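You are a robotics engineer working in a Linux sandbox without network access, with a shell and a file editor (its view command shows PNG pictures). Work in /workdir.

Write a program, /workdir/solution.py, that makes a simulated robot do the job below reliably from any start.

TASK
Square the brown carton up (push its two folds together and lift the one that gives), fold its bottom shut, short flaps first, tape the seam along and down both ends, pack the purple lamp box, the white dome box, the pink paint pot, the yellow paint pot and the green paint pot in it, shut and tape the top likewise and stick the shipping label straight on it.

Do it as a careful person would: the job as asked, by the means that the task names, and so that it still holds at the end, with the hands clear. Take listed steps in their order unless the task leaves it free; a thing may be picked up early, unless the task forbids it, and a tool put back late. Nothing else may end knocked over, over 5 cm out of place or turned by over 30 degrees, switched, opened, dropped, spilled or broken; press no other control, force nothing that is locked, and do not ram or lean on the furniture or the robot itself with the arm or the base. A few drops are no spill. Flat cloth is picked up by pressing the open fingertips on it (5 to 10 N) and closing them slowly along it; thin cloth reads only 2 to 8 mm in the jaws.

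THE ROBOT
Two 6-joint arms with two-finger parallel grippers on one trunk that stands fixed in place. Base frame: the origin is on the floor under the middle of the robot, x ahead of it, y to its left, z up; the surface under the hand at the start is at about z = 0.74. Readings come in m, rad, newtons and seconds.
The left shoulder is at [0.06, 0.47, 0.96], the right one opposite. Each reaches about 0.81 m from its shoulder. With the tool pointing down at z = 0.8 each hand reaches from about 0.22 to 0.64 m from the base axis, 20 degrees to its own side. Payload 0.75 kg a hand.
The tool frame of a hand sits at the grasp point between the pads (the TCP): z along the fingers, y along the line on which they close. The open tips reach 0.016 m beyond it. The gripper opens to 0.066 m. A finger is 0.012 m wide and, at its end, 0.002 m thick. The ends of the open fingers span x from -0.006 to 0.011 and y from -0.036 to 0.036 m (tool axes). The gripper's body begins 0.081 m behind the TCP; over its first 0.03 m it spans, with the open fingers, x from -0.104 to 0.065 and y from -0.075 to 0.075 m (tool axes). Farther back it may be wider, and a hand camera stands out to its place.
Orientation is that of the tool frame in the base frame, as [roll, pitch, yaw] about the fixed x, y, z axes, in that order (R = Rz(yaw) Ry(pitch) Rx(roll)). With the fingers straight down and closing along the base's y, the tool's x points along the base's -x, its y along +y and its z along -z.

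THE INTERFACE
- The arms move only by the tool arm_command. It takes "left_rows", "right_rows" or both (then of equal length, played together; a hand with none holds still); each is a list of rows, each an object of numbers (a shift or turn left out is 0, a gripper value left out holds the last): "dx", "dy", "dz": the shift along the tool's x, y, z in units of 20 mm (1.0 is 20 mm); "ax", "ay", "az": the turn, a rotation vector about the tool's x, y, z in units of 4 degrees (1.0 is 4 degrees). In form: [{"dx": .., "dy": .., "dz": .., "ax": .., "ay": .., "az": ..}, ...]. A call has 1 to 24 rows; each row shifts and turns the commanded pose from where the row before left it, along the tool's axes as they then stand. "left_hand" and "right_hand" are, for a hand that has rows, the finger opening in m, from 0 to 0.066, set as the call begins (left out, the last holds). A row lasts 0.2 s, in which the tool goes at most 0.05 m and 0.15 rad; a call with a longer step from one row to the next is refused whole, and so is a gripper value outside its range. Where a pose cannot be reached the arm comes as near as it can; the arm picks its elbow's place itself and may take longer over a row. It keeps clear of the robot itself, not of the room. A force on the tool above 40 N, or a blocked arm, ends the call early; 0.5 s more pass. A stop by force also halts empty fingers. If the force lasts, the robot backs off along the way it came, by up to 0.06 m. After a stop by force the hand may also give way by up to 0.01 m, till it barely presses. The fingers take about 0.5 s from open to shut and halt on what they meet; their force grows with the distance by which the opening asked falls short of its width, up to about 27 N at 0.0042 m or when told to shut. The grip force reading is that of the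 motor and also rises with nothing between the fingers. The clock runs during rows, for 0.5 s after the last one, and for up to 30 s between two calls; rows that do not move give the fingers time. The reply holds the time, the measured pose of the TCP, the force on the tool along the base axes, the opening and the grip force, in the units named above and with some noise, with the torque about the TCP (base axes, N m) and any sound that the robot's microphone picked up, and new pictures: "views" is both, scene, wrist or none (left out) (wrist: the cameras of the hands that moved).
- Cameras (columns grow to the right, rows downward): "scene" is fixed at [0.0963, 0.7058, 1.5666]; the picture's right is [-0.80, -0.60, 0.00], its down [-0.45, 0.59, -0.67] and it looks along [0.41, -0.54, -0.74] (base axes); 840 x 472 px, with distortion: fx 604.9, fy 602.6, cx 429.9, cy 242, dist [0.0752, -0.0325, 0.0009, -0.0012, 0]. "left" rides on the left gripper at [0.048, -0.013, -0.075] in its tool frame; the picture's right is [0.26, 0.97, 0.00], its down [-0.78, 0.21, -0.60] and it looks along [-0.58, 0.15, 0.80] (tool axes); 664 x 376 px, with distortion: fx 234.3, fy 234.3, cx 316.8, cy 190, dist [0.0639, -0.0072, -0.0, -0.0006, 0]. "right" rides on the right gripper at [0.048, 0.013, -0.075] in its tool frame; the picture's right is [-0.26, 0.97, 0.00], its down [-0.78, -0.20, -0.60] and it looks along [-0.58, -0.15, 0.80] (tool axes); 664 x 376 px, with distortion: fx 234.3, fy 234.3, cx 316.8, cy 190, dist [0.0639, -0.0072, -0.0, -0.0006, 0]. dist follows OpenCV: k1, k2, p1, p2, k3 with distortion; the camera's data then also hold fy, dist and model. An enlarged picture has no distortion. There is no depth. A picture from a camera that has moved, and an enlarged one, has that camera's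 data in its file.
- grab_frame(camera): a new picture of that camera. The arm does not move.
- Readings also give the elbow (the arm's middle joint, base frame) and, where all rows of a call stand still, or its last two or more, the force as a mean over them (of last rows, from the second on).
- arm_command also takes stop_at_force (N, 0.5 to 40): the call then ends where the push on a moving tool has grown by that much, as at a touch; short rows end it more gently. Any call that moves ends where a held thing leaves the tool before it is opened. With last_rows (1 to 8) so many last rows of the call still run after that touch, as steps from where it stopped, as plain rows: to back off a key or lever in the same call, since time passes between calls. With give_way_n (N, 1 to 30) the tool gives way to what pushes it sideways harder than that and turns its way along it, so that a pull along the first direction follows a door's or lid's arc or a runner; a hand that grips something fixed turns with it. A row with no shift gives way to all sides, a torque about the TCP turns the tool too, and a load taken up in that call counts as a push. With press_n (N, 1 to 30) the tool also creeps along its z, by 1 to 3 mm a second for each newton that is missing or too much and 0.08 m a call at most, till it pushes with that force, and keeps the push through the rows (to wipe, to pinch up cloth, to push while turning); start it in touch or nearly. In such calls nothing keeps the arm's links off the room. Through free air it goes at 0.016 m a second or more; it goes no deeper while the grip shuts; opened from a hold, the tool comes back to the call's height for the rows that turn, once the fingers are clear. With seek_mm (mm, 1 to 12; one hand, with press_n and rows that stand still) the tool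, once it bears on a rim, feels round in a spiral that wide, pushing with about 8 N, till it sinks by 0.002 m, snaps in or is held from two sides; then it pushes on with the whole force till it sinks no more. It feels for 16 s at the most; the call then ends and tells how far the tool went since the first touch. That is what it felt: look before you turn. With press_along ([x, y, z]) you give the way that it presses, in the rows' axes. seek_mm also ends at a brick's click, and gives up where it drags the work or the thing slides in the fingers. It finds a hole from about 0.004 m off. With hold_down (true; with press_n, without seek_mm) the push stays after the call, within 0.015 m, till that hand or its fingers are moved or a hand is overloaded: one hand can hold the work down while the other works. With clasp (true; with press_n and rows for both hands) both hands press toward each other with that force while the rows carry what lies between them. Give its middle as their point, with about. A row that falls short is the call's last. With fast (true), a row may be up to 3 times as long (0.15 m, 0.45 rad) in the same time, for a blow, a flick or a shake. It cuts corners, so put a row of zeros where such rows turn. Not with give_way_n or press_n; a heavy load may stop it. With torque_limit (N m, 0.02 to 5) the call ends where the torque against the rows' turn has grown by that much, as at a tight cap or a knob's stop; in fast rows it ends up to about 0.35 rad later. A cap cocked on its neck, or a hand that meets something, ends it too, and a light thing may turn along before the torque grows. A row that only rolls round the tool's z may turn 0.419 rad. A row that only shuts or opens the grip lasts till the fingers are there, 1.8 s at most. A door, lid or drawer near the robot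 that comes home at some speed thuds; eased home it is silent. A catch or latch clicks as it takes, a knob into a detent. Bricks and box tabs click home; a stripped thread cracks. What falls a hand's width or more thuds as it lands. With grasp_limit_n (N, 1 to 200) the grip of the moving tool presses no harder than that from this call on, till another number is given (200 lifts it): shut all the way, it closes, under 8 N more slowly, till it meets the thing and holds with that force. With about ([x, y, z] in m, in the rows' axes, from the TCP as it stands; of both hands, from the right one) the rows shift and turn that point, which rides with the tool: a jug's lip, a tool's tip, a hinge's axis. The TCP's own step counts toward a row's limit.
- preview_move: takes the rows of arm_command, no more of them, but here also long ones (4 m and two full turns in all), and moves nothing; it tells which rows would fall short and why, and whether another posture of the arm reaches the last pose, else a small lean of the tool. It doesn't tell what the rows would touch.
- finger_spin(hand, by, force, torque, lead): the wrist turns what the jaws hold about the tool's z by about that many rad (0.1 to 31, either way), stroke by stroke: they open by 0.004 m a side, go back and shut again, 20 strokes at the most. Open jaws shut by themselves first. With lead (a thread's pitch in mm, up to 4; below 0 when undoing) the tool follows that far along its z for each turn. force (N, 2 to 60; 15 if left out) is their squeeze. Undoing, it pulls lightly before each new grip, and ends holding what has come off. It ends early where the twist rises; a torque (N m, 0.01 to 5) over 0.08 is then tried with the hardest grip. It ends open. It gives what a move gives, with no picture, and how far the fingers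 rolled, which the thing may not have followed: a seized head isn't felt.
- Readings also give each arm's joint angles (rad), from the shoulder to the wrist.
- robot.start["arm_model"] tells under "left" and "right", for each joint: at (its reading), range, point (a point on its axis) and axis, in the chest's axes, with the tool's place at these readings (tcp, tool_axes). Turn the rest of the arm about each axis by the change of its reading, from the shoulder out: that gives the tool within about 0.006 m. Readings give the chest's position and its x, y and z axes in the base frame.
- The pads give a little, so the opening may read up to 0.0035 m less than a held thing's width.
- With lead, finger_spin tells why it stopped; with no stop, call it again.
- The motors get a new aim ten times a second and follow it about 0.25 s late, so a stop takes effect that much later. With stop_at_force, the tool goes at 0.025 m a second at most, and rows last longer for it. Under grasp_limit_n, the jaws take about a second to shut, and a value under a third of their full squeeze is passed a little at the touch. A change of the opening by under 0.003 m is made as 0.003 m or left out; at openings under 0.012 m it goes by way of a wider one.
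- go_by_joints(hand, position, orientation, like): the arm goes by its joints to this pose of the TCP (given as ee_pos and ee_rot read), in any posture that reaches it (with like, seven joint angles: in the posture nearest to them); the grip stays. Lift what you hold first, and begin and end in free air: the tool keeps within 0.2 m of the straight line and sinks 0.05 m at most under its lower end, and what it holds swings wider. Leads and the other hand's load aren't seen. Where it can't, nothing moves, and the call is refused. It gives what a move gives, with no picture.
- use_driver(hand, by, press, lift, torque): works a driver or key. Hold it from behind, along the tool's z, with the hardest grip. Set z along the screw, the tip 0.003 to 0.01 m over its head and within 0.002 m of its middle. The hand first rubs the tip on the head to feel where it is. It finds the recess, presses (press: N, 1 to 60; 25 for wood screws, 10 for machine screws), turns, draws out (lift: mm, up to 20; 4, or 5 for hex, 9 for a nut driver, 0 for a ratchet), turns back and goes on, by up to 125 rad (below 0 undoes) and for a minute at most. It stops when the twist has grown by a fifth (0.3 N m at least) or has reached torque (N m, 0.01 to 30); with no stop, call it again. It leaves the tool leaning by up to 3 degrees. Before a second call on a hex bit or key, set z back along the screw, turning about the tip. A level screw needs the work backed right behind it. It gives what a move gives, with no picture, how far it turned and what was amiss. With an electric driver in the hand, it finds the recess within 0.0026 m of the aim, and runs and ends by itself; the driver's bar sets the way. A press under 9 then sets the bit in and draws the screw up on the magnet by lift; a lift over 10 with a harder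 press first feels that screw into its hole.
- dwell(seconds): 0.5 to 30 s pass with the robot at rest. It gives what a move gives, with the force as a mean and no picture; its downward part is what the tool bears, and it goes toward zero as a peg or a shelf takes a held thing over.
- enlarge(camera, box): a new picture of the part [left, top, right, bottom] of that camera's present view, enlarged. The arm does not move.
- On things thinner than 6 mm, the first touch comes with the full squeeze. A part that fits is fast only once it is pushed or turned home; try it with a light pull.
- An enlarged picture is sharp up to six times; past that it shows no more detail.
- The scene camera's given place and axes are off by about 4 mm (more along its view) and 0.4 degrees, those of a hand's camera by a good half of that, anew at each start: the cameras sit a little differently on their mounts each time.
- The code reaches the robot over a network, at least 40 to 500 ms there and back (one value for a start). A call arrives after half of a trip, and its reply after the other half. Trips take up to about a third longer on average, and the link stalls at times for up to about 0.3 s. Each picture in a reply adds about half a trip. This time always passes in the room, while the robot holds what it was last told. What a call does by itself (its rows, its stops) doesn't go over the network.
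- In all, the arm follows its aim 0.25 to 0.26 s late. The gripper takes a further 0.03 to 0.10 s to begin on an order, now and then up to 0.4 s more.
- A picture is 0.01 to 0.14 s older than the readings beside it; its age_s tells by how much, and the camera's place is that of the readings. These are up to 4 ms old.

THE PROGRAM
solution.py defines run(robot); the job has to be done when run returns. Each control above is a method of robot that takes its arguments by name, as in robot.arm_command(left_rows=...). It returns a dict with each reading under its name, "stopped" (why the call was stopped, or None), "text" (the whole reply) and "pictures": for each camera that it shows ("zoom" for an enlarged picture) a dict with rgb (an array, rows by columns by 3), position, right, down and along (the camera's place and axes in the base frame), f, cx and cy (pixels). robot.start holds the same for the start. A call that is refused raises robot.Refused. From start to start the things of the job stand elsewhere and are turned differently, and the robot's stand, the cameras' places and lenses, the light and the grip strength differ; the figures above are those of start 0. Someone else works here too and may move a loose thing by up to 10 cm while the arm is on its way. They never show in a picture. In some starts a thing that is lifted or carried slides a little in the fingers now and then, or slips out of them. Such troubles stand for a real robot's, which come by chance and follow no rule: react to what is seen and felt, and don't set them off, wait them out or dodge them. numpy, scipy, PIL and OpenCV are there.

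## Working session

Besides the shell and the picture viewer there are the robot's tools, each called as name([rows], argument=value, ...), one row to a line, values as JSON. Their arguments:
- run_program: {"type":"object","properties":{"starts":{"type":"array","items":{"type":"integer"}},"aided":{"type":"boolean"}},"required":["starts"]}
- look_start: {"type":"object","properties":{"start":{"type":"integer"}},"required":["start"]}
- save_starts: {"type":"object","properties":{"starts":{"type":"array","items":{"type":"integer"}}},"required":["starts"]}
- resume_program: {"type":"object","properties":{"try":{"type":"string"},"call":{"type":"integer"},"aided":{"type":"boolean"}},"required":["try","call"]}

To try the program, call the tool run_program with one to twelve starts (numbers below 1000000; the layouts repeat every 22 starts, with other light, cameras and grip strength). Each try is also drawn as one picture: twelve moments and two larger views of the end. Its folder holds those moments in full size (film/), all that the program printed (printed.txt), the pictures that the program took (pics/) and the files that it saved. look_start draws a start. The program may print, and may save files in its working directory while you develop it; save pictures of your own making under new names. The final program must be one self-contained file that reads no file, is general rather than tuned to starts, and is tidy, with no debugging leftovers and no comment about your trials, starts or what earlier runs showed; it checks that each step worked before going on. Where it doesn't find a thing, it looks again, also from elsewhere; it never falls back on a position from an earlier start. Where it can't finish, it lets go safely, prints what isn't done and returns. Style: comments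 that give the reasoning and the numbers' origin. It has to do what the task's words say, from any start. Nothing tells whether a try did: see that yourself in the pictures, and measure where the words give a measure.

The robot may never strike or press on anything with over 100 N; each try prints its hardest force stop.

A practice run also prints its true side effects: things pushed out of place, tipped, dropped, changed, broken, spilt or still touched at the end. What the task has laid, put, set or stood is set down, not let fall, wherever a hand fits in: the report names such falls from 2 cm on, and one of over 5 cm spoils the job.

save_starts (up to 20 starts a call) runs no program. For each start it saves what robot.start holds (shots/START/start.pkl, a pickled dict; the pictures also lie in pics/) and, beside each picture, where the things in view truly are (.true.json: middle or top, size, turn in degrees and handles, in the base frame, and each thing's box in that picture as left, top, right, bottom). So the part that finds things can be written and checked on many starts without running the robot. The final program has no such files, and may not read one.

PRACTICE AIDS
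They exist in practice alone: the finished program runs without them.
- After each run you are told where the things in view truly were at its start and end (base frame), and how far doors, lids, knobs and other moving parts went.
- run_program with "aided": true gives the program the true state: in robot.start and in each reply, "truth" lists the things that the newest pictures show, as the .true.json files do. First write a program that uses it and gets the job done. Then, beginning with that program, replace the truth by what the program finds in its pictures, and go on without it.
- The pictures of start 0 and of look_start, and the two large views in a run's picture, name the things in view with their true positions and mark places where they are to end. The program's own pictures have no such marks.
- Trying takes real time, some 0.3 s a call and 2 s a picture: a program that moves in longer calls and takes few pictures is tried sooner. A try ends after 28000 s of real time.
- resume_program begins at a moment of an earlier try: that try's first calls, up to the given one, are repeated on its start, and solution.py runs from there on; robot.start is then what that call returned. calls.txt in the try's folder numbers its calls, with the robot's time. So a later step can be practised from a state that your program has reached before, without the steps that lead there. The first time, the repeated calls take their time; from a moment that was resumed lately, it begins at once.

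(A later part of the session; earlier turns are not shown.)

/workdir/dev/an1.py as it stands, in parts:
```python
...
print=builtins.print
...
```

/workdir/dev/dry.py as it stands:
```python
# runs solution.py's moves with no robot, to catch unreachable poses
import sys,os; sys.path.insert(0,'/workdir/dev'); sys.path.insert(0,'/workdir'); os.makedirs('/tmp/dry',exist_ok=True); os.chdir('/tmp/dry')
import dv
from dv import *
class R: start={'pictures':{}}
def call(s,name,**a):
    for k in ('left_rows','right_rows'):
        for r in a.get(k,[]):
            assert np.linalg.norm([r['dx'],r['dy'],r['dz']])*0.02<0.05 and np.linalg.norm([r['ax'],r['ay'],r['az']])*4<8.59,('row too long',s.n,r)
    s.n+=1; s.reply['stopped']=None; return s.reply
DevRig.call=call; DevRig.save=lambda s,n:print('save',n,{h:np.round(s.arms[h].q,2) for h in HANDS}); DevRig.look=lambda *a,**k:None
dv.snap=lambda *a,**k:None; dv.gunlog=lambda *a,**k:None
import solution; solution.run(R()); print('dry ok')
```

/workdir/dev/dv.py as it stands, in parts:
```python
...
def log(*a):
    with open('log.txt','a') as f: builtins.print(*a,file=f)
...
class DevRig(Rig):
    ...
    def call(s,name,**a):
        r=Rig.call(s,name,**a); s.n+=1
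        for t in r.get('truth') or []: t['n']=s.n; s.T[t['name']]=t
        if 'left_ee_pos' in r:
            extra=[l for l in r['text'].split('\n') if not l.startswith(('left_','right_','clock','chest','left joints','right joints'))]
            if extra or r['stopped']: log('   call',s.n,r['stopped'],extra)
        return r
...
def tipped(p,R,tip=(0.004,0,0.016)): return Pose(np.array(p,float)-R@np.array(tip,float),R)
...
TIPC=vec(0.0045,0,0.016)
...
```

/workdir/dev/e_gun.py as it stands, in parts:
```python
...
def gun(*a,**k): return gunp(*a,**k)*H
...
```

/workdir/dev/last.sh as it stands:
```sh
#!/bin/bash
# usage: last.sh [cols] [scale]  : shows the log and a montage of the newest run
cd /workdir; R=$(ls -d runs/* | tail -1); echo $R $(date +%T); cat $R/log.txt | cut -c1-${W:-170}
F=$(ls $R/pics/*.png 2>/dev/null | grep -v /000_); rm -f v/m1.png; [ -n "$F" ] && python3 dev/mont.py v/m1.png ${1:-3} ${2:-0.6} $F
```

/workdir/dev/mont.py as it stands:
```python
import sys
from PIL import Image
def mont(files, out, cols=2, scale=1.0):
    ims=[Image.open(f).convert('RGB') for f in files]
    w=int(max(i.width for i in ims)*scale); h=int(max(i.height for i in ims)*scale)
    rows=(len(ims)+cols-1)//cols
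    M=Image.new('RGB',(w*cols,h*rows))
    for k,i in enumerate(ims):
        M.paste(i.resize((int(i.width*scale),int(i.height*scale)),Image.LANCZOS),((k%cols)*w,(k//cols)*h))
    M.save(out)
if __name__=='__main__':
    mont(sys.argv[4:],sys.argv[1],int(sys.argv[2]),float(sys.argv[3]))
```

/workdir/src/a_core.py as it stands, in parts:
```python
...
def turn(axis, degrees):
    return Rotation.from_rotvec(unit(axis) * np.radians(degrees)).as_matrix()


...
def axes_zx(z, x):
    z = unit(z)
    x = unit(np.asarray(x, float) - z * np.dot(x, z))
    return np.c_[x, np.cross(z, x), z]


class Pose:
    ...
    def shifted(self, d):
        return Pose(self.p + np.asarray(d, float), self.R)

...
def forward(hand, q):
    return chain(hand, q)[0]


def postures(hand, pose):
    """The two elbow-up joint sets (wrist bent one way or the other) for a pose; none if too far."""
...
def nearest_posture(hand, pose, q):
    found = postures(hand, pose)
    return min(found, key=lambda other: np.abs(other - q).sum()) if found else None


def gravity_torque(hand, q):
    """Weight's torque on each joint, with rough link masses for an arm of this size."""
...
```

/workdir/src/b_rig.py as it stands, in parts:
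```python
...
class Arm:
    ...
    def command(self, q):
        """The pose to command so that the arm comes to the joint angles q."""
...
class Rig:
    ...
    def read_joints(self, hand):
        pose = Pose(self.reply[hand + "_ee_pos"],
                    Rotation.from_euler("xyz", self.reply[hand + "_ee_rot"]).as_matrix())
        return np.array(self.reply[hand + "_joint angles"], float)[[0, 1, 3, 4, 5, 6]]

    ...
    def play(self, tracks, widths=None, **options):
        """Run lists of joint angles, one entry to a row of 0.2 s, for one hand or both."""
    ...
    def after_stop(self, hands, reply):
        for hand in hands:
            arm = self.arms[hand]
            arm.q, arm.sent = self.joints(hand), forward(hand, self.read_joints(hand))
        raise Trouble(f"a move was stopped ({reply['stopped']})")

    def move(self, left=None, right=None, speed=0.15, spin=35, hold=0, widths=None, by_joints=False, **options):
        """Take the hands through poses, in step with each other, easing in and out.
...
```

resume_program(try="042_start11", call=122, aided=true)

```text
start 11: the program crashed; ended at 350 s after 3 calls; force stops 0; side effects: parcel back bottom is still touched; parcel front bottom is still touched; parcel gun is still touched; picture: runs/045_start11/film.png
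truly, at the start (base frame, m): brown carton middle [0.48, 0.085, 0.742], turned -90.0 degrees; purple lamp box middle [0.445, -0.481, 0.756], turned 147.0 degrees; brown carton inside top [0.435, 0.085, 0.828], turned -90.0 degrees; white dome box middle [0.313, -0.424, 0.76], turned 169.0 degrees; pink paint pot middle [0.404, 0.252, 0.76], turned 4.0 degrees; yellow paint pot middle [0.43, 0.347, 0.76], turned -136.0 degrees; green paint pot middle [0.457, 0.494, 0.76], turned -67.0 degrees; shipping label middle [0.555, 0.34, 0.815], turned -90.0 degrees; brown carton back bottom flap middle [0.386, -0.085, 0.752], turned to 0.0 degrees (shut 90.0, open 0.0); brown carton left bottom flap middle [0.39, 0.12, 0.749], turned to 0.0 degrees (shut 90.0, open 0.0); label feeder middle [0.581, 0.34, 0.777], turned -90.0 degrees; brown carton right bottom flap middle [0.39, -0.12, 0.745], turned to -0.0 degrees (shut 90.0, open 0.0); brown carton left wall middle [0.48, 0.12, 0.749], turned to 2.0 degrees (shut 90.0, open 0.0); brown carton front bottom flap middle [0.386, 0.085, 0.742], turned to 0.0 degrees (shut 90.0, open 0.0); brown carton back wall middle [0.48, -0.085, 0.752], turned to 178.0 degrees (shut 90.0, open 0.0); brown carton right wall middle [0.48, -0.12, 0.745], turned to 2.0 degrees (shut 90.0, open 0.0)
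truly, at the end (base frame, m): brown carton middle [0.406, 0.019, 0.876], turned -175.0 degrees; purple lamp box middle [0.445, -0.481, 0.756], turned 147.0 degrees; brown carton inside top [0.414, -0.068, 0.92], turned -175.0 degrees; white dome box middle [0.313, -0.424, 0.76], turned 169.0 degrees; pink paint pot middle [0.404, 0.252, 0.76], turned 4.0 degrees; yellow paint pot middle [0.43, 0.347, 0.76], turned -136.0 degrees; green paint pot middle [0.457, 0.494, 0.76], turned -67.0 degrees; shipping label middle [0.555, 0.34, 0.815], turned -90.0 degrees; brown carton right bottom flap middle [0.332, -0.077, 0.922], turned to 89.8 degrees (shut 90.0, open 0.0); red tape gun middle [0.603, -0.078, 0.981], turned -139.0 degrees; brown carton right wall middle [0.289, -0.078, 0.875], turned to 87.7 degrees (shut 90.0, open 0.0); brown carton back bottom flap middle [0.411, -0.113, 0.93], turned to 84.0 degrees (shut 90.0, open 0.0); brown carton front bottom flap middle [0.41, -0.025, 0.93], turned to 85.9 degrees (shut 90.0, open 0.0); brown carton left bottom flap middle [0.489, -0.06, 0.921], turned to 91.0 degrees (shut 90.0, open 0.0); brown carton back wall middle [0.415, -0.155, 0.874], turned to 92.3 degrees (shut 90.0, open 0.0); brown carton left wall middle [0.532, -0.058, 0.875], turned to 87.7 degrees (shut 90.0, open 0.0)
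truly, parts that move: brown carton back bottom flap turns from 90 (shut) to 0 (open) degrees: 0 at the start, 0 to 89.3 on the way, 84 at the end; brown carton left bottom flap turns from 90 (shut) to 0 (open) degrees: 0 at the start, 0 to 91.1 on the way, 91 at the end; brown carton right bottom flap turns from 90 (shut) to 0 (open) degrees: -0 at the start, -0 to 90 on the way, 89.8 at the end; brown carton left wall turns from 90 (shut) to 0 (open) degrees: 2 at the start, 2 to 87.7 on the way, 87.7 at the end; brown carton front bottom flap turns from 90 (shut) to 0 (open) degrees: 0 at the start, 0 to 90.3 on the way, 85.9 at the end; brown carton back wall turns from 90 (shut) to 0 (open) degrees: 178 at the start, 90.9 to 178 on the way, 92.3 at the end; brown carton right wall turns from 90 (shut) to 0 (open) degrees: 2 at the start, 2 to 89.1 on the way, 87.7 at the end; brown carton right top flap turns from 90 (shut) to 0 (open) degrees: -0 at the start, -0 to -0 on the way, -0 at the end
Traceback (most recent call last):
  File "solution.py", line 11, in run
    g.move(right=gun(0.543,0.89,ph,y),speed=0.03,hold=1); g.rep('press',['right']);log(roller(g)); g.save('wall')
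    ~~~~~~^^^^^^^^^^^^^^^^^^^^^^^^^^^^^^^^^^^^^^^^^^^^^^
  File "/workdir/src/b_rig.py", line 152, in move
    return self.play(tracks, widths, **options)
           ~~~~~~~~~^^^^^^^^^^^^^^^^^^^^^^^^^^^
  File "/workdir/src/b_rig.py", line 118, in play
    self.after_stop(tracks, reply)
    ~~~~~~~~~~~~~~~^^^^^^^^^^^^^^^
  File "/workdir/src/b_rig.py", line 125, in after_stop
    raise Trouble(f"a move was stopped ({reply['stopped']})")
dv.Trouble: a move was stopped (stopped in row 5 (right hand): the arm was blocked; the commanded pose is now the measured one)
```

```bash
cd /workdir && W=170 dev/last.sh 2 0.6 | sed 's/ q=.*//'
```

```text
runs/045_start11 07:46:06
   CARTON  n=123: c=[0.407, 0.019, 0.877] yaw=-175.0 tilt=91 Bb=88 Fb=90 Lb=91 Rb=90 Rt=-0 Bw=92 Rw=88
       back bottom flap [0.412, -0.112, 0.927] [-1.0, -0.09, 0.0] 87.9
       back wall [0.416, -0.154, 0.874] [0.0, -0.01, 1.0] 92.3
       front bottom flap [0.411, -0.024, 0.927] [1.0, 0.09, 0.0] 89.7
       left bottom flap [0.49, -0.06, 0.921] [0.05, -1.0, -0.01] 91.1
       right bottom flap [0.333, -0.076, 0.922] [-0.05, 1.0, 0.01] 89.8
       right top flap [0.29, -0.076, 0.785] [0.05, -1.0, -0.01] -0.0
       right wall [0.29, -0.078, 0.875] [0.0, -0.01, 1.0] 87.7
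[] n=124 t=347.9
   r p=[ 0.591 -0.084  1.06 ] e=[-1 -2 -1] a=[-0.4 -0.2  0.3] F=[-12  -5  -6] w=0.0217 eq=[-0.2 -0.3  0.5 -0.2  0.4 -0.4]
[ 0.5547 -0.0787  0.8892]
   call 125 stopped in row 5 (right hand): the arm was blocked; the commanded pose is now the measured one ['stops so far: 1', 'stopped in row 5 (right hand): the arm was
```

```bash
cd /workdir && ls runs/045_start11/film; cat runs/045_start11/calls.txt | tail -4 | cut -c1-200; python3 -c "
import cv2
im=cv2.imread('runs/045_start11/film.png'); cv2.imwrite('v/m1.png',im[620:990])"
```

```text
00_340s.png
01_340s.png
02_340s.png
03_340s.png
04_340s.png
05_340s.png
06_350s.png
07_350s.png
08_350s.png
09_350s.png
10_350s.png
11_350s.png
122 340.6 s enlarge
123 344.0 s arm_command
124 347.9 s arm_command
125 349.7 s arm_command
```

View /workdir/v/m1.png

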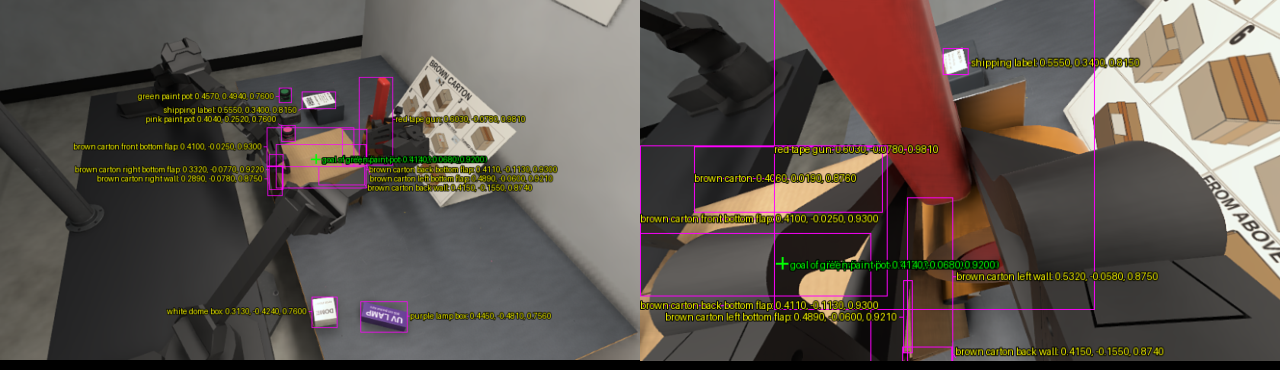

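```bash
cd /workdir && tail -1 runs/045_start11/log.txt; python3 dev/mont.py v/m1.png 2 1.0 runs/045_start11/film/05* runs/045_start11/film/11*
```

```text
   call 125 stopped in row 5 (right hand): the arm was blocked; the commanded pose is now the measured one ['stops so far: 1', 'stopped in row 5 (right hand): the arm was blocked; the commanded pose is now the measured one']
```

View /workdir/v/m1.png

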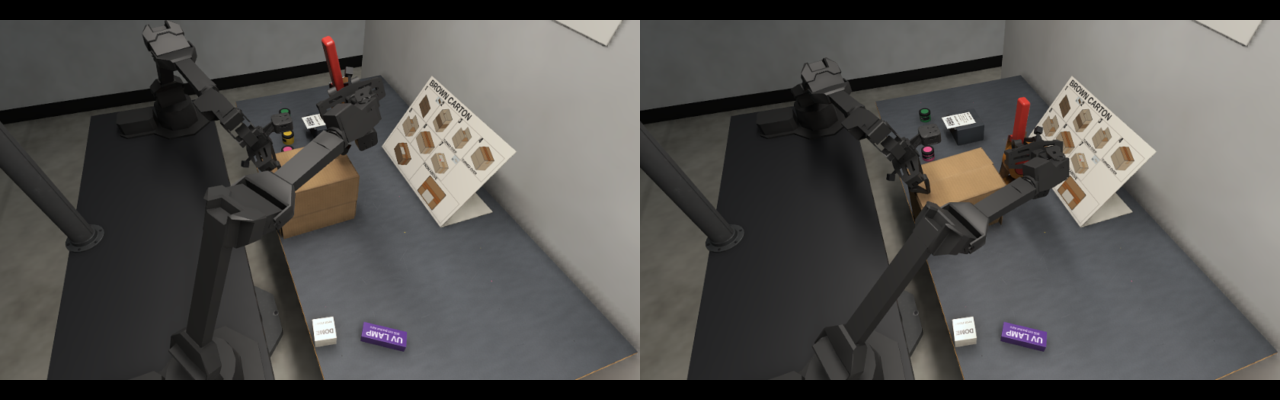

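```bash
cd /workdir && cat > /tmp/t.py <<'EOF'
import sys; sys.path.insert(0,'/workdir/dev')
from e_gun import *
st=pickle.load(open('runs/042_start11/gunup.pkl','rb')); arm=st['arms']['right']; print('offset',np.degrees(arm.offset))
for name,P,trim,drive in (('045',gun(0.543,0.89,-90,-0.075),np.radians([0,-0.6,-0.5,0.3,0.3,0]),[1,-1,1,0,0,0]),('044',gun(0.532,0.92,-77),np.radians([0,-0.6,-0.5,0.3,0.3,0]),[1,-1,-1,0,0,0])):
    q=postures('right',P)[0]; arm.q=q; arm.trim=trim; arm.drive=np.array(drive,float)
    C=arm.command(q); M=forward('right',q-arm.offset); print(name,np.round((C.p-M.p)*1000),C.gap(M),np.degrees(postures('right',C)[0]-(q-arm.offset)),gravity_torque('right',q))
EOF
python3 /tmp/t.py; cat dev/an2.py | head -60
```

```text
offset [-1.2302  0.028  -0.1407  2.3606  0.8416 -2.6156]
045 [-9. -0. 43.] (np.float64(0.04353845442463763), np.float64(3.874765765827589)) [ 0.2    -3.6332 -0.2894  0.4437  0.2841 -0.    ] [ 0.      8.3622  3.4862 -0.4789  0.0531  0.    ]
044 [-9. -2. 47.] (np.float64(0.04838188799673198), np.float64(4.622898074252411)) [ 0.2    -3.4723 -1.2081  0.4288  0.279   0.    ] [ 0.      7.7976  3.5811 -0.4292  0.07    0.    ]
from an1 import *
def chain(h,q):
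    s=1 if h=='right' else -1
    A=Rz(s*q[0]); R1=A@Ry(q[1]); e=SH[h]+R1@[0.0595,0,0.3]
    R2=R1@Ry(q[2]); w=e+R2@[0,0,0.3]; R3=R2@Rz(s*q[3]); R4=R3@Ry(q[4]); R=R4@Rz(s*q[5]); p=w+R[:,2]*0.1998
    ax=np.array([s*Z,A[:,1],A[:,1],s*R2[:,2],R3[:,1],s*R[:,2]]); pt=np.array([SH[h],SH[h],e,w,w,w])
    return p,R,ax,pt
def gtorque(h,q):
    p,R,ax,pt=chain(h,q); e,w=pt[2],pt[3]
    M=[(1,0.79,SH[h]+(e-SH[h])*0.68),(2,0.32,e+(w-e)*0.35),(3,0.41,e+(w-e)*0.83),(4,0.12,w+R[:,2]*0.045),(5,0.55,w+R[:,2]*0.09-R[:,0]*0.015)]
    return np.array([sum(ax[j]@np.cross(c-pt[j],[0,0,-9.81*m]) for k,m,c in M if k>=j) for j in range(6)])
def edgepts(c,P,N):
    im=c['rgb'].astype(float); br=gaussian_filter(im[...,0]-im[...,2],0.5); V=gaussian_filter(im[...,0],0.5)
    uv=project(c,P); T=np.cross(N,Z); t=project(c,P+T*1e-3)-uv; n=np.c_[t[:,1],-t[:,0]]; n/=np.linalg.norm(n,axis=1,keepdims=True)
    n*=np.sign(((project(c,P+N*1e-3)-uv)*n).sum(1))[:,None]
    s=np.arange(-8,8.01,0.25); S=uv[:,None]+s[None,:,None]*n[:,None]
    f=map_coordinates(br,[S[...,1],S[...,0]],order=1,cval=np.nan); v=map_coordinates(V,[S[...,1],S[...,0]],order=1,cval=np.nan)
    g=v[:,:-4]-v[:,4:]; g[np.isnan(g)]=0; g[:,:12]=0; g[:,-12:]=0
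    k=g.argmax(1); ok=(g.max(1)>15)&(f[:,0]>40)&(f[:,-1]<5)&(v[:,-1]>55)
    return ok,uv+s[2:-2][k][:,None]*n,n
if __name__=='__main__':
 for run in sys.argv[1:]:
  D=pickle.load(open(f'../runs/{run}/data2.pkl','rb'))
  T=D[0]['T']; a=np.array(T['brown carton']['centre']); bw=np.array(T['brown carton back wall']['centre'])
  u=unit((a-bw)*[1,1,0]); C=(a+bw)/2*[1,1,0]; G=np.c_[np.cross(u,Z),u,Z]
  P0,N0=flat_edges(); P=P0@G.T+C; N=N0@G.T
  for h in ('left','right'):
    S=[d for d in D if d['h']==h and np.linalg.norm(d['true'][0]-d['read'][0])<0.04]
    for d in S:
        p,R=d['read']; c=d['pic']; d['cm']=(R.T@(c['position']-p),R.T@np.array([c['right'],c['down'],c['along']]).T)
        d['tau']=gtorque(h,d['q']); d['q']=best_ik(h,p,R,d['q']); d['trk']=d['q']-d['qc']
        pt,Rt=d['true']; cc=dict(c); cc['position']=pt+Rt@d['cm'][0]; cc['right'],cc['down'],cc['along']=(Rt@d['cm'][1]).T
        d['ok'],d['tg'],d['n']=edgepts(cc,P,N)
    def res(x,mode):
        o=[]
        for d in S:
            q=d['q']+x[:6]+mode[0]*x[12:18]*d['tau']+mode[1]*x[18:24]*np.tanh(d['tau']/0.03)+mode[2]*x[24:30]*np.tanh(d['trk']/0.002)
            pt,Rt=fk(h,q); cc=dict(d['pic']); cc['position']=pt+Rt@(d['cm'][0]+x[6:9]); cc['right'],cc['down'],cc['along']=(Rt@Rot.from_rotvec(x[9:12]).as_matrix()@d['cm'][1]).T
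            ok=d['ok']; PP=(P0*[1+x[33],1+x[34],1])@(Rz(x[32])@G).T+C+[x[30],x[31],0]
            o.append(((project(cc,PP[ok])-d['tg'][ok])*d['n'][ok]).sum(1)/3)
        return np.r_[np.concatenate(o),x[:6]/0.1,x[6:9]/0.002,x[9:12]/0.004,x[12:18]/0.05,x[18:30]/0.02,x[30:32]/0.0005,x[32]/0.003,x[33:35]/0.01]
    for mode in ((0,0,0),(1,0,0),(0,0,1),(1,1,1)):
        r=least_squares(res,np.zeros(35),args=(mode,),loss='soft_l1',f_scale=0.3); x=r.x
        print(run,h,mode,'mad px',np.round(np.median(abs(r.fun[:-35]))*3,2),'off',np.degrees(x[:6]).round(1),'cam',(x[6:9]*1e3).round(1),np.degrees(x[9:12]).round(1),'sc',x[33:35])
        if mode[0]: print('    comp deg/Nm',np.degrees(x[12:18]).round(2),'bl',np.degrees(x[18:24]).round(2))
        if mode[2]: print('    hy',np.degrees(x[24:30]).round(2))
```

```bash
cd /workdir && cat > solution.py <<'EOF'
import sys; sys.path.insert(0,'/workdir/dev')
from dv import *
def run(robot):
    g=DevRig(robot,'/workdir/st/cal.pkl'); arm=g.left
    R=axes_zx(turn(Y,-45)@-Z,-X)
    P=lambda z,y=0.58: tipped([0.74,y,0.74+z],R,TIPC)
    def err(tag):
        m=forward('left',g.read_joints('left')); qc=nearest_posture('left',arm.sent,g.read_joints('left'))
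        log(tag,np.round((arm.sent.p-m.p)*1000),np.round(arm.sent.gap(m),4),np.round(np.degrees(qc-g.read_joints('left')),1),np.round(g.reply['left_force']),g.reply['clock'])
    g.move(left=P(0.25),by_joints=True,widths={'left':0})
    for mode in (0,1,2):
        g.move(left=P(0.05)); g.move(left=P(0.0),speed=0.05); err('touch')
        try:
            if mode==0:
                for z in np.arange(-0.02,-0.1,-0.006):
                    g.move(left=P(z),speed=0.03,hold=4); err(round(z,3))
            if mode==1:
                g.move(left=P(-0.1),speed=0.01)
            if mode==2:
                for k,z in enumerate(np.arange(-0.02,-0.1,-0.01)):
                    g.move(left=P(z,0.58-0.06*(k%2==0)),speed=0.03); err(round(z,3))
        except Trouble as e: err('stop')
    g.move(left=P(0.05))
EOF
python3 dev/dry.py
```

```text
dry ok
```

resume_program(try="008_start11", call=19, aided=false)

```text
start 11: the program ran to its end; ended at 99 s after 18 calls; force stops 1, the hardest at 40 N; side effects: none; picture: runs/046_start11/film.png
truly, at the start (base frame, m): brown carton middle [0.48, 0.085, 0.742], turned -90.0 degrees; purple lamp box middle [0.445, -0.481, 0.756], turned 147.0 degrees; brown carton inside top [0.435, 0.085, 0.828], turned -90.0 degrees; white dome box middle [0.313, -0.424, 0.76], turned 169.0 degrees; pink paint pot middle [0.404, 0.252, 0.76], turned 4.0 degrees; yellow paint pot middle [0.43, 0.347, 0.76], turned -136.0 degrees; green paint pot middle [0.457, 0.494, 0.76], turned -67.0 degrees; shipping label middle [0.555, 0.34, 0.815], turned -90.0 degrees; brown carton back bottom flap middle [0.386, -0.085, 0.752], turned to 0.0 degrees (shut 90.0, open 0.0); brown carton left bottom flap middle [0.39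, 0.12, 0.749], turned to 0.0 degrees (shut 90.0, open 0.0); label feeder middle [0.581, 0.34, 0.777], turned -90.0 degrees; brown carton right bottom flap middle [0.39, -0.12, 0.745], turned to -0.0 degrees (shut 90.0, open 0.0); brown carton left wall middle [0.48, 0.12, 0.749], turned to 2.0 degrees (shut 90.0, open 0.0); brown carton front bottom flap middle [0.386, 0.085, 0.742], turned to 0.0 degrees (shut 90.0, open 0.0); brown carton back wall middle [0.48, -0.085, 0.752], turned to 178.0 degrees (shut 90.0, open 0.0); brown carton right wall middle [0.48, -0.12, 0.745], turned to 2.0 degrees (shut 90.0, open 0.0)
truly, at the end (base frame, m): brown carton middle [0.48, 0.085, 0.742], turned -90.0 degrees; purple lamp box middle [0.445, -0.481, 0.756], turned 147.0 degrees; brown carton inside top [0.435, 0.085, 0.828], turned -90.0 degrees; white dome box middle [0.313, -0.424, 0.76], turned 169.0 degrees; pink paint pot middle [0.404, 0.252, 0.76], turned 4.0 degrees; yellow paint pot middle [0.43, 0.347, 0.76], turned -136.0 degrees; green paint pot middle [0.457, 0.494, 0.76], turned -67.0 degrees; shipping label middle [0.555, 0.34, 0.815], turned -90.0 degrees; label feeder middle [0.581, 0.34, 0.777], turned -90.0 degrees
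truly, parts that move: brown carton back bottom flap turns from 90 (shut) to 0 (open) degrees: 0 at the start, 0 to 0 on the way, 0 at the end; brown carton left bottom flap turns from 90 (shut) to 0 (open) degrees: 0 at the start, 0 to 0 on the way, 0 at the end; brown carton right bottom flap turns from 90 (shut) to 0 (open) degrees: -0 at the start, -0 to -0 on the way, -0 at the end; brown carton left wall turns from 90 (shut) to 0 (open) degrees: 2 at the start, 2 to 2 on the way, 2 at the end; brown carton front bottom flap turns from 90 (shut) to 0 (open) degrees: 0 at the start, 0 to 0 on the way, 0 at the end; brown carton back wall turns from 90 (shut) to 0 (open) degrees: 178 at the start, 178 to 178 on the way, 178 at the end; brown carton right wall turns from 90 (shut) to 0 (open) degrees: 2 at the start, 2 to 2 on the way, 2 at the end; brown carton left top flap turns from 90 (shut) to 0 (open) degrees: 0 at the start, 0 to 0 on the way, 0 at the end
```

```bash
cd /workdir && W=170 dev/last.sh 2 0.6 | sed 's/ q=.*//'
```

```text
runs/046_start11 07:49:03
touch [5. 2. 8.] [0.0096 1.2225] [ 0.  -0.3 -0.6 -0.9 -0.5  1. ] [-12.  -4.   8.] 63.1
-0.02 [ -2.   1. -11.] [0.0115 0.6656] [ 0.   1.2 -0.3 -0.5 -0.5  0.4] [-19.  -5.  20.] 65.7
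-0.026 [ -3.   0. -17.] [0.0174 1.1168] [ 0.   1.7 -0.5 -0.8 -0.4  0.6] [-22.  -4.  22.] 67.9
-0.032 [ -6.  -0. -23.] [0.0241 1.705 ] [ 0.   2.1 -0.1 -0.7 -0.5  0.5] [-21.  -5.  26.] 70.1
-0.038 [ -8.  -0. -29.] [0.0299 2.1104] [ 0.   2.6 -0.3 -0.9 -0.5  0.7] [-24.  -5.  28.] 72.3
   call 27 stopped in row 4 (left hand): the force on the tool passed its limit at 40 N (the readings are from after the stop); the commanded pose is now the measured one
stop [0. 0. 0.] [0. 0.] [ 0.  0.  0.  0. -0. -0.] [-10.  -2.  14.] 73.8
   call 28 None ['stops so far: 1, the hardest at 40 N']
   call 29 None ['stops so far: 1, the hardest at 40 N']
touch [ 1. -0. -6.] [0.0065 0.2008] [ 0.   0.9 -0.6  0.4 -0.2 -0.2] [-7. -2.  3.] 77.4
stop [ 1. -0. -6.] [0.0065 0.2008] [ 0.   0.9 -0.6  0.4 -0.2 -0.2] [-7. -2.  3.] 77.4
   call 30 None ['stops so far: 1, the hardest at 40 N']
   call 31 None ['stops so far: 1, the hardest at 40 N']
touch [ 1. -0. -7.] [0.0069 0.4305] [ 0.1  0.9 -0.5 -0.2 -0.6  0.6] [-7. -3.  3.] 81.0
   call 32 None ['stops so far: 1, the hardest at 40 N']
-0.02 [ -5. -13. -17.] [0.022  1.7313] [ 1.1  1.3  0.3 -0.7 -0.1  1.3] [-2.  3.  8.] 84.2
   call 33 None ['stops so far: 1, the hardest at 40 N']
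-0.03 [ -9.  19. -22.] [0.0307 2.1333] [-1.7  1.9 -0.1  0.7 -0.2 -1.1] [-11. -11.  13.] 87.5
   call 34 None ['stops so far: 1, the hardest at 40 N']
-0.04 [ -4. -33. -15.] [0.0363 3.1421] [ 2.6  0.8  0.6 -0.1  0.6  0.8] [ 1. 10.  8.] 90.7
   call 35 None ['stops so far: 1, the hardest at 40 N']
-0.05 [-17.  24. -41.] [0.0504 3.617 ] [-2.1  3.3  0.3  0.7 -0.5 -1.4] [-19. -12.  23.] 93.9
   call 36 None ['stops so far: 1, the hardest at 40 N']
-0.06 [-12. -38. -37.] [0.0543 4.8113] [ 2.9  2.3  1.2  1.9  0.5 -1. ] [-10.  10.  18.] 97.1
stop [-12. -38. -37.] [0.0543 4.8113] [ 2.9  2.3  1.2  1.9  0.5 -1. ] [-10.  10.  18.] 97.1
   call 37 None ['stops so far: 1, the hardest at 40 N']
```

```bash
cd /workdir && cat > solution.py <<'EOF'
import sys; sys.path.insert(0,'/workdir/dev')
from dv import *
from e_gun import *
def run(robot):
    g=DevRig(robot,'/workdir/runs/042_start11/gunup.pkl'); arm=g.right
    def err(tag):
        m=forward('right',g.read_joints('right')); qc=nearest_posture('right',arm.sent,g.read_joints('right'))
        log(tag,np.round(m.p,4),np.round((arm.sent.p-m.p)*1000),np.round(arm.sent.gap(m),4),np.round(np.degrees(qc-g.read_joints('right')),1),np.round(g.reply['right_force']),g.reply['clock'])
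    def raw(d,n,still=0):
        v=arm.sent.R.T@np.array(d)/n/0.02; arm.sent=arm.sent.shifted(d)
        r=g.call('arm_command',right_rows=[dict(dx=v[0],dy=v[1],dz=v[2])]*n+[dict(dx=0)]*still)
        if r['stopped']: g.after_stop(['right'],r)
    y=-0.22
    g.move(right=gun(0.5,0.99,-70,y=y))
    for mode in (0,1,2,3):
        try:
            g.move(right=gun(0.6,0.97,-80,y)); g.move(right=gun(0.6,0.93,-80,y),speed=0.05); err('down %d'%mode)
            if mode==0:
                for k in range(9): raw([0,0,0.006],1,5); err(k)
            if mode==1: raw([0,0,0.024],1,8); err('24'); 
            if mode==2: raw([0,0,0.034],1,8); err('34')
            if mode==3: raw([0,0,0.048],24); err('slow48')
        except Trouble as e: err('stop '+str(e))
EOF
python3 dev/dry.py
```

```text
Traceback (most recent call last):
  File "/workdir/dev/dry.py", line 13, in <module>
    import solution; solution.run(R()); print('dry ok')
                     ~~~~~~~~~~~~^^^^^
  File "/workdir/solution.py", line 19, in run
    for k in range(9): raw([0,0,0.006],1,5); err(k)
                       ~~~^^^^^^^^^^^^^^^^^
  File "/workdir/solution.py", line 11, in raw
    r=g.call('arm_command',right_rows=[dict(dx=v[0],dy=v[1],dz=v[2])]*n+[dict(dx=0)]*still)
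  File "/workdir/dev/dry.py", line 9, in call
    assert np.linalg.norm([r['dx'],r['dy'],r['dz']])*0.02<0.05 and np.linalg.norm([r['ax'],r['ay'],r['az']])*4<8.59,('row too long',s.n,r)
                                                                                   ~^^^^^^
KeyError: 'ax'
```

resume_program(try="042_start11", call=122, aided=true)

```text
start 11: the program crashed; ended at 366 s after 13 calls; force stops 0; side effects: parcel back bottom is still touched; parcel front bottom is still touched; parcel gun is still touched; picture: runs/047_start11/film.png
truly, at the start (base frame, m): brown carton middle [0.48, 0.085, 0.742], turned -90.0 degrees; purple lamp box middle [0.445, -0.481, 0.756], turned 147.0 degrees; brown carton inside top [0.435, 0.085, 0.828], turned -90.0 degrees; white dome box middle [0.313, -0.424, 0.76], turned 169.0 degrees; pink paint pot middle [0.404, 0.252, 0.76], turned 4.0 degrees; yellow paint pot middle [0.43, 0.347, 0.76], turned -136.0 degrees; green paint pot middle [0.457, 0.494, 0.76], turned -67.0 degrees; shipping label middle [0.555, 0.34, 0.815], turned -90.0 degrees; brown carton back bottom flap middle [0.386, -0.085, 0.752], turned to 0.0 degrees (shut 90.0, open 0.0); brown carton left bottom flap middle [0.39, 0.12, 0.749], turned to 0.0 degrees (shut 90.0, open 0.0); label feeder middle [0.581, 0.34, 0.777], turned -90.0 degrees; brown carton right bottom flap middle [0.39, -0.12, 0.745], turned to -0.0 degrees (shut 90.0, open 0.0); brown carton left wall middle [0.48, 0.12, 0.749], turned to 2.0 degrees (shut 90.0, open 0.0); brown carton front bottom flap middle [0.386, 0.085, 0.742], turned to 0.0 degrees (shut 90.0, open 0.0); brown carton back wall middle [0.48, -0.085, 0.752], turned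 to 178.0 degrees (shut 90.0, open 0.0); brown carton right wall middle [0.48, -0.12, 0.745], turned to 2.0 degrees (shut 90.0, open 0.0)
truly, at the end (base frame, m): brown carton middle [0.408, 0.067, 0.876], turned -179.0 degrees; purple lamp box middle [0.445, -0.481, 0.756], turned 147.0 degrees; brown carton inside top [0.409, -0.019, 0.921], turned -179.0 degrees; white dome box middle [0.313, -0.424, 0.76], turned 169.0 degrees; pink paint pot middle [0.404, 0.252, 0.76], turned 4.0 degrees; yellow paint pot middle [0.43, 0.347, 0.76], turned -136.0 degrees; green paint pot middle [0.457, 0.494, 0.76], turned -67.0 degrees; shipping label middle [0.555, 0.34, 0.815], turned -90.0 degrees; brown carton right bottom flap middle [0.329, -0.022, 0.923], turned to 90.0 degrees (shut 90.0, open 0.0); red tape gun middle [0.624, -0.225, 1.143], turned 1.0 degrees; brown carton right wall middle [0.286, -0.022, 0.876], turned to 89.1 degrees (shut 90.0, open 0.0); brown carton back bottom flap middle [0.408, -0.063, 0.928], turned to 89.3 degrees (shut 90.0, open 0.0); brown carton front bottom flap middle [0.409, 0.024, 0.927], turned to 90.3 degrees (shut 90.0, open 0.0); brown carton back wall middle [0.408, -0.106, 0.876], turned to 90.9 degrees (shut 90.0, open 0.0); brown carton right top flap middle [0.286, -0.022, 0.786], turned to -0.0 degrees (shut 90.0, open 0.0); brown carton left bottom flap middle [0.487, -0.018, 0.922], turned to 91.1 degrees (shut 90.0, open 0.0)
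truly, parts that move: brown carton back bottom flap turns from 90 (shut) to 0 (open) degrees: 0 at the start, 0 to 89.3 on the way, 89.3 at the end; brown carton left bottom flap turns from 90 (shut) to 0 (open) degrees: 0 at the start, 0 to 91.1 on the way, 91.1 at the end; brown carton right bottom flap turns from 90 (shut) to 0 (open) degrees: -0 at the start, -0 to 90 on the way, 90 at the end; brown carton left wall turns from 90 (shut) to 0 (open) degrees: 2 at the start, 2 to 2 on the way, 2 at the end; brown carton front bottom flap turns from 90 (shut) to 0 (open) degrees: 0 at the start, 0 to 90.3 on the way, 90.3 at the end; brown carton back wall turns from 90 (shut) to 0 (open) degrees: 178 at the start, 90.9 to 178 on the way, 90.9 at the end; brown carton right wall turns from 90 (shut) to 0 (open) degrees: 2 at the start, 2 to 89.1 on the way, 89.1 at the end; brown carton right top flap turns from 90 (shut) to 0 (open) degrees: -0 at the start, -0 to -0 on the way, -0 at the end
Traceback (most recent call last):
  File "solution.py", line 17, in run
    g.move(right=gun(0.6,0.97,-80,y)); g.move(right=gun(0.6,0.93,-80,y),speed=0.05); err('down %d'%mode)
    ~~~~~~^^^^^^^^^^^^^^^^^^^^^^^^^^^
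  File "/workdir/src/b_rig.py", line 152, in move
    return self.play(tracks, widths, **options)
           ~~~~~~~~~^^^^^^^^^^^^^^^^^^^^^^^^^^^
  File "/workdir/src/b_rig.py", line 116, in play
    reply = self.call("arm_command", **arguments)
  File "/workdir/dev/dv.py", line 17, in call
    r=Rig.call(s,name,**a); s.n+=1
  File "/workdir/src/b_rig.py", line 74, in call
    reply = getattr(self.robot, name)(**arguments)
Refused: row 1 steps farther than a row can; nothing moved
```

```bash
cd /workdir && W=170 dev/last.sh 2 0.6 | grep -v "stops so far"
```

```text
runs/047_start11 07:50:28
down 0 [ 0.6075 -0.2216  1.0801] [-9.  2. 45.] [0.0462 4.5327] [ 0.1 -3.5 -1.2  1.   0.1  0.3] [13.  2. -3.] 347.4
0 [ 0.6074 -0.2216  1.0819] [-9.  2. 49.] [0.0503 4.8648] [ 0.1 -3.2 -2.6  0.8  0.5  1. ] [ 1. -1. -7.] 349.4
1 [ 0.6074 -0.2214  1.0931] [-9.  1. 44.] [0.0451 4.3717] [ 0.1 -2.8 -2.6  0.6  0.6  0.9] [ 0.  0. -7.] 351.4
2 [ 0.6066 -0.2212  1.1063] [-8.  1. 37.] [0.0379 3.7287] [ 0.1 -2.3 -2.2  0.5  0.4  0.8] [-4.  1. -7.] 353.4
3 [ 0.6064 -0.2212  1.1148] [-8.  1. 35.] [0.0354 3.3944] [ 0.1 -2.  -2.4  0.5  0.5  0.9] [-4. -0. -8.] 355.3
4 [ 0.6053 -0.2215  1.1242] [-6.  1. 31.] [0.0319 3.0499] [ 0.1 -1.4 -2.9  0.5  0.6  1.1] [-6. -0. -7.] 357.3
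5 [ 0.6037 -0.2215  1.1352] [-5.  1. 26.] [0.0267 2.7134] [ 0.1 -0.8 -3.   0.5  0.5  1.1] [-9. -1. -8.] 359.3
6 [ 0.6023 -0.2218  1.147 ] [-3.  2. 20.] [0.0208 2.0889] [ 0.1 -0.  -3.4  0.5  0.6  1.3] [-11.  -1.  -9.] 361.3
7 [ 0.6016 -0.2219  1.1558] [-3.  2. 18.] [0.0179 1.9076] [ 0.1  0.4 -3.7  0.6  0.6  1.3] [-12.  -1.  -8.] 363.3
8 [ 0.6009 -0.2218  1.1614] [-2.  2. 18.] [0.0182 1.8282] [ 0.1  1.1 -5.1  0.4  0.8  2.1] [-13.  -1.  -8.] 365.2
```

```bash
cd /workdir && sed -i "s/r\['ax'\],r\['ay'\],r\['az'\]/r.get('ax',0),r.get('ay',0),r.get('az',0)/; s/r\['dx'\],r\['dy'\],r\['dz'\]/r.get('dx',0),r.get('dy',0),r.get('dz',0)/" dev/dry.py && cat > solution.py <<'EOF'
import sys; sys.path.insert(0,'/workdir/dev')
from dv import *
from e_gun import *
def run(robot):
    g=DevRig(robot,'/workdir/runs/042_start11/gunup.pkl'); arm=g.right
    def err(tag):
        m=forward('right',g.read_joints('right')); qc=nearest_posture('right',arm.sent,g.read_joints('right'))
        log(tag,np.round(m.p,4),np.round((arm.sent.p-m.p)*1000),np.round(arm.sent.gap(m),4),np.round(np.degrees(qc-g.read_joints('right')),1),np.round(g.reply['right_force']),g.reply['clock'])
    y=-0.075
    g.right.trim=np.radians([0,-0.6,-0.5,0.3,0.3,0])
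    g.move(right=gun(0.5,0.99,-70,y=y))
    for mode in (0,1,2,3):
        try:
            g.move(right=gun(0.54,0.97,-62,y)); g.move(right=[gun(0.556,0.96,-62,y),gun(0.558,0.93,-72,y),gun(0.56,0.89,-90,y)],speed=0.06); err('down %d'%mode)
            if mode==0:
                for k in range(12):
                    arm.trim[1]-=np.radians(0.3); g.play({'right':[arm.q]*5}); err(k)
                arm.trim[1]+=np.radians(3.6)
            if mode==1: g.move(right=gun(0.553,0.89,-90,y),speed=0.05); err('quick'); g.play({'right':[arm.q]*8}); err('stay')
            if mode==2: g.move(right=gun(0.553,0.89,-90,y),speed=0.005); err('slow')
            if mode==3: g.move(right=gun(0.553,0.89,-90,y),speed=0.03,hold=4); err('as before')
        except Trouble as e: err('stop '+str(e))
        except Exception as e: log(repr(e)); return
EOF
python3 dev/dry.py
```

```text
dry ok
```

resume_program(try="042_start11", call=122, aided=true)

```text
start 11: the program ran to its end; ended at 371 s after 17 calls; force stops 1, the hardest at 40 N; side effects: parcel back bottom is still touched; parcel front bottom is still touched; parcel gun is still touched; picture: runs/048_start11/film.png
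truly, at the start (base frame, m): brown carton middle [0.48, 0.085, 0.742], turned -90.0 degrees; purple lamp box middle [0.445, -0.481, 0.756], turned 147.0 degrees; brown carton inside top [0.435, 0.085, 0.828], turned -90.0 degrees; white dome box middle [0.313, -0.424, 0.76], turned 169.0 degrees; pink paint pot middle [0.404, 0.252, 0.76], turned 4.0 degrees; yellow paint pot middle [0.43, 0.347, 0.76], turned -136.0 degrees; green paint pot middle [0.457, 0.494, 0.76], turned -67.0 degrees; shipping label middle [0.555, 0.34, 0.815], turned -90.0 degrees; brown carton back bottom flap middle [0.386, -0.085, 0.752], turned to 0.0 degrees (shut 90.0, open 0.0); brown carton left bottom flap middle [0.39, 0.12, 0.749], turned to 0.0 degrees (shut 90.0, open 0.0); label feeder middle [0.581, 0.34, 0.777], turned -90.0 degrees; brown carton right bottom flap middle [0.39, -0.12, 0.745], turned to -0.0 degrees (shut 90.0, open 0.0); brown carton left wall middle [0.48, 0.12, 0.749], turned to 2.0 degrees (shut 90.0, open 0.0); brown carton front bottom flap middle [0.386, 0.085, 0.742], turned to 0.0 degrees (shut 90.0, open 0.0); brown carton back wall middle [0.48, -0.085, 0.752], turned to 178.0 degrees (shut 90.0, open 0.0); brown carton right wall middle [0.48, -0.12, 0.745], turned to 2.0 degrees (shut 90.0, open 0.0)
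truly, at the end (base frame, m): brown carton middle [0.408, 0.067, 0.876], turned -179.0 degrees; purple lamp box middle [0.445, -0.481, 0.756], turned 147.0 degrees; brown carton inside top [0.409, -0.02, 0.921], turned -179.0 degrees; white dome box middle [0.313, -0.424, 0.76], turned 169.0 degrees; pink paint pot middle [0.404, 0.252, 0.76], turned 4.0 degrees; yellow paint pot middle [0.43, 0.347, 0.76], turned -136.0 degrees; green paint pot middle [0.457, 0.494, 0.76], turned -67.0 degrees; shipping label middle [0.555, 0.34, 0.815], turned -90.0 degrees; brown carton right bottom flap middle [0.329, -0.022, 0.923], turned to 89.9 degrees (shut 90.0, open 0.0); red tape gun middle [0.6, -0.076, 0.949], turned -127.0 degrees; brown carton right wall middle [0.286, -0.022, 0.876], turned to 89.0 degrees (shut 90.0, open 0.0); brown carton back bottom flap middle [0.408, -0.063, 0.928], turned to 88.8 degrees (shut 90.0, open 0.0); brown carton front bottom flap middle [0.409, 0.024, 0.927], turned to 89.9 degrees (shut 90.0, open 0.0); brown carton left bottom flap middle [0.487, -0.018, 0.922], turned to 91.1 degrees (shut 90.0, open 0.0); brown carton left wall middle [0.53, -0.018, 0.876], turned to 89.0 degrees (shut 90.0, open 0.0); brown carton back wall middle [0.408, -0.107, 0.876], turned to 91.0 degrees (shut 90.0, open 0.0)
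truly, parts that move: brown carton back bottom flap turns from 90 (shut) to 0 (open) degrees: 0 at the start, 0 to 89.3 on the way, 88.8 at the end; brown carton left bottom flap turns from 90 (shut) to 0 (open) degrees: 0 at the start, 0 to 91.1 on the way, 91.1 at the end; brown carton right bottom flap turns from 90 (shut) to 0 (open) degrees: -0 at the start, -0 to 90 on the way, 89.9 at the end; brown carton left wall turns from 90 (shut) to 0 (open) degrees: 2 at the start, 2 to 89 on the way, 89 at the end; brown carton front bottom flap turns from 90 (shut) to 0 (open) degrees: 0 at the start, 0 to 90.3 on the way, 89.9 at the end; brown carton back wall turns from 90 (shut) to 0 (open) degrees: 178 at the start, 90.9 to 178 on the way, 91 at the end; brown carton right wall turns from 90 (shut) to 0 (open) degrees: 2 at the start, 2 to 89.1 on the way, 89 at the end; brown carton right top flap turns from 90 (shut) to 0 (open) degrees: -0 at the start, -0 to -0 on the way, -0 at the end
```

```bash
cd /workdir && W=170 dev/last.sh 2 0.6 | grep -v "None ..stops so far"
```

```text
runs/048_start11 07:51:48
down 0 [ 0.5908 -0.0742  1.0525] [ 0. -0. 21.] [0.0214 2.0667] [-0.1 -0.1 -3.1  0.1  0.6  1.1] [-13.  -4.  -6.] 347.2
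0 [ 0.5915 -0.0756  1.0527] [-1.  1. 25.] [0.0246 2.6224] [-0.  -0.4 -2.9  0.4  0.5  0.7] [-9. -3. -5.] 349.0
1 [ 0.5917 -0.0752  1.0589] [-2.  0. 22.] [0.0218 2.2017] [-0.  -1.1 -1.1  0.7 -0.1  0.2] [-9. -3. -6.] 350.8
2 [ 0.5914 -0.0752  1.0597] [-2. -0. 24.] [0.0243 2.5546] [-0.  -1.4 -0.9  0.7 -0.2 -0. ] [-3. -1. -4.] 352.5
3 [ 0.5914 -0.0752  1.0597] [-3. -0. 28.] [0.0277 2.5961] [-0.  -1.7 -0.9  0.7 -0.2  0.3] [ 5.  2. -3.] 354.3
4 [ 0.5914 -0.0752  1.0597] [-3. -1. 31.] [0.0311 2.9632] [-0.  -2.  -0.9  0.7 -0.2  0.2] [-2. -1. -5.] 356.1
5 [ 0.5912 -0.0753  1.0579] [-4. -1. 36.] [0.0363 3.3187] [-0.  -2.3 -1.2  0.7 -0.2  0.5] [ 8.  3. -3.] 357.9
6 [ 0.592  -0.0764  1.0571] [-5.  0. 40.] [0.0404 3.7123] [ 0.1 -2.6 -1.3  0.7 -0.2  0.5] [ 5.  3. -4.] 359.7
7 [ 0.592  -0.0764  1.0571] [-6. -0. 43.] [0.0438 4.0038] [ 0.1 -2.9 -1.3  0.7 -0.2  0.5] [ 3.  2. -5.] 361.5
8 [ 0.5921 -0.0764  1.0583] [-7. -0. 46.] [0.0461 4.0908] [ 0.1 -3.1 -1.4  0.7 -0.1  0.6] [ 4.  2. -6.] 363.3
9 [ 0.5921 -0.0764  1.0583] [-7. -1. 49.] [0.0494 4.6118] [ 0.1 -3.4 -1.4  0.7 -0.1  0.3] [10.  2. -4.] 365.1
10 [ 0.5919 -0.0765  1.0596] [-8. -1. 51.] [0.0515 4.7948] [ 0.1 -3.6 -1.4  0.7 -0.1  0.3] [ 7.  2. -5.] 366.9
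11 [ 0.5916 -0.0766  1.0594] [-8. -1. 54.] [0.055  5.0652] [ 0.1 -3.8 -1.6  0.7 -0.1  0.5] [14.  6. -4.] 368.7
   call 138 stopped in row 4 (right hand): the force on the tool passed its limit at 40 N (the readings are from after the stop); the commanded pose is now the measured o
stop a move was stopped (stopped in row 4 (right hand): the force on the tool passed its limit at 40 N (the readings are from after the stop); the commanded pose is now t
Refused('row 1 steps farther than a row can; nothing moved')
```

```bash
cd /workdir
cat dev/lay.py; python3 dev/lay.py | cut -c1-220
```

```text
import json,glob,sys; sys.path.insert(0,'/workdir/dev')
from dv import *
ims=[]
for s in range(20):
    T={}
    for f in glob.glob(f'shots/{s}/pics/*.true.json'):
        d=json.load(open(f)); d=d['things'] if isinstance(d,dict) and 'things' in d else d
        for t in d: T[t['name']]=t
    im=np.full((300,520,3),255,np.uint8)
    P=lambda p:(int((0.7-p[1])*370),int((0.85-p[0])*370))
    def rect(c,yaw,a,b,col):
        R=rot_z(np.radians(yaw))[:2,:2]; pts=[P(np.array(c[:2])+R@[i*a/2,j*b/2]) for i,j in((1,1),(1,-1),(-1,-1),(-1,1))]
        cv2.polylines(im,[np.array(pts)],True,col,2)
    for x in np.arange(0.2,0.81,0.1): cv2.line(im,P((x,-0.7)),P((x,0.7)),(225,225,225),1)
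    for y in np.arange(-0.6,0.61,0.1): cv2.line(im,P((0.1,y)),P((0.85,y)),(225,225,225) if abs(y)>.01 else (150,150,150),1)
    for n,t in T.items():
        c=t.get('centre')
        if n=='brown carton':
            R=rot_z(np.radians(t['yaw']+90)); rect(np.array(c)-R[:,1]*0.085,t['yaw']+90,0.273,0.41,(170,120,60))
        elif 'pot' in n and 'goal' not in n: cv2.circle(im,P(c),9,{'p':(255,100,160),'y':(220,190,0),'g':(0,150,0)}[n[0]],2)
        elif n=='label feeder': rect(c,t['yaw'],0.12,0.118,(0,0,0))
        elif n=='shipping label': rect(c,t['yaw'],0.076,0.114,(120,120,120))
        elif 'lamp' in n: rect(c,t['yaw'],0.105,0.036,(130,0,200))
        elif 'dome' in n: rect(c,t['yaw'],0.052,0.052,(0,150,200))
        elif 'tape' in n:
            R=rot_z(np.radians(t['yaw'])); rect(np.array(c)+R@[-0.087,-0.017,0],t['yaw'],0.13,0.024,(255,0,0)); cv2.circle(im,P(np.array(c)+R@[0.037,0.009,0]),20,(255,0,0),2); cv2.circle(im,P(np.array(c)+R@[0.1415,-0.05,0]),5,(255,0,0),2)
    cam=json.load(open(f'shots/{s}/pics/000_scene.json'))['position']
    cv2.putText(im,f"{s} cam {np.round(cam,1)}",(5,20),0,0.6,(0,0,0),2); cv2.rectangle(im,(0,0),(519,299),(0,0,0)); ims.append(im)
show(ims,4,0.8)
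```

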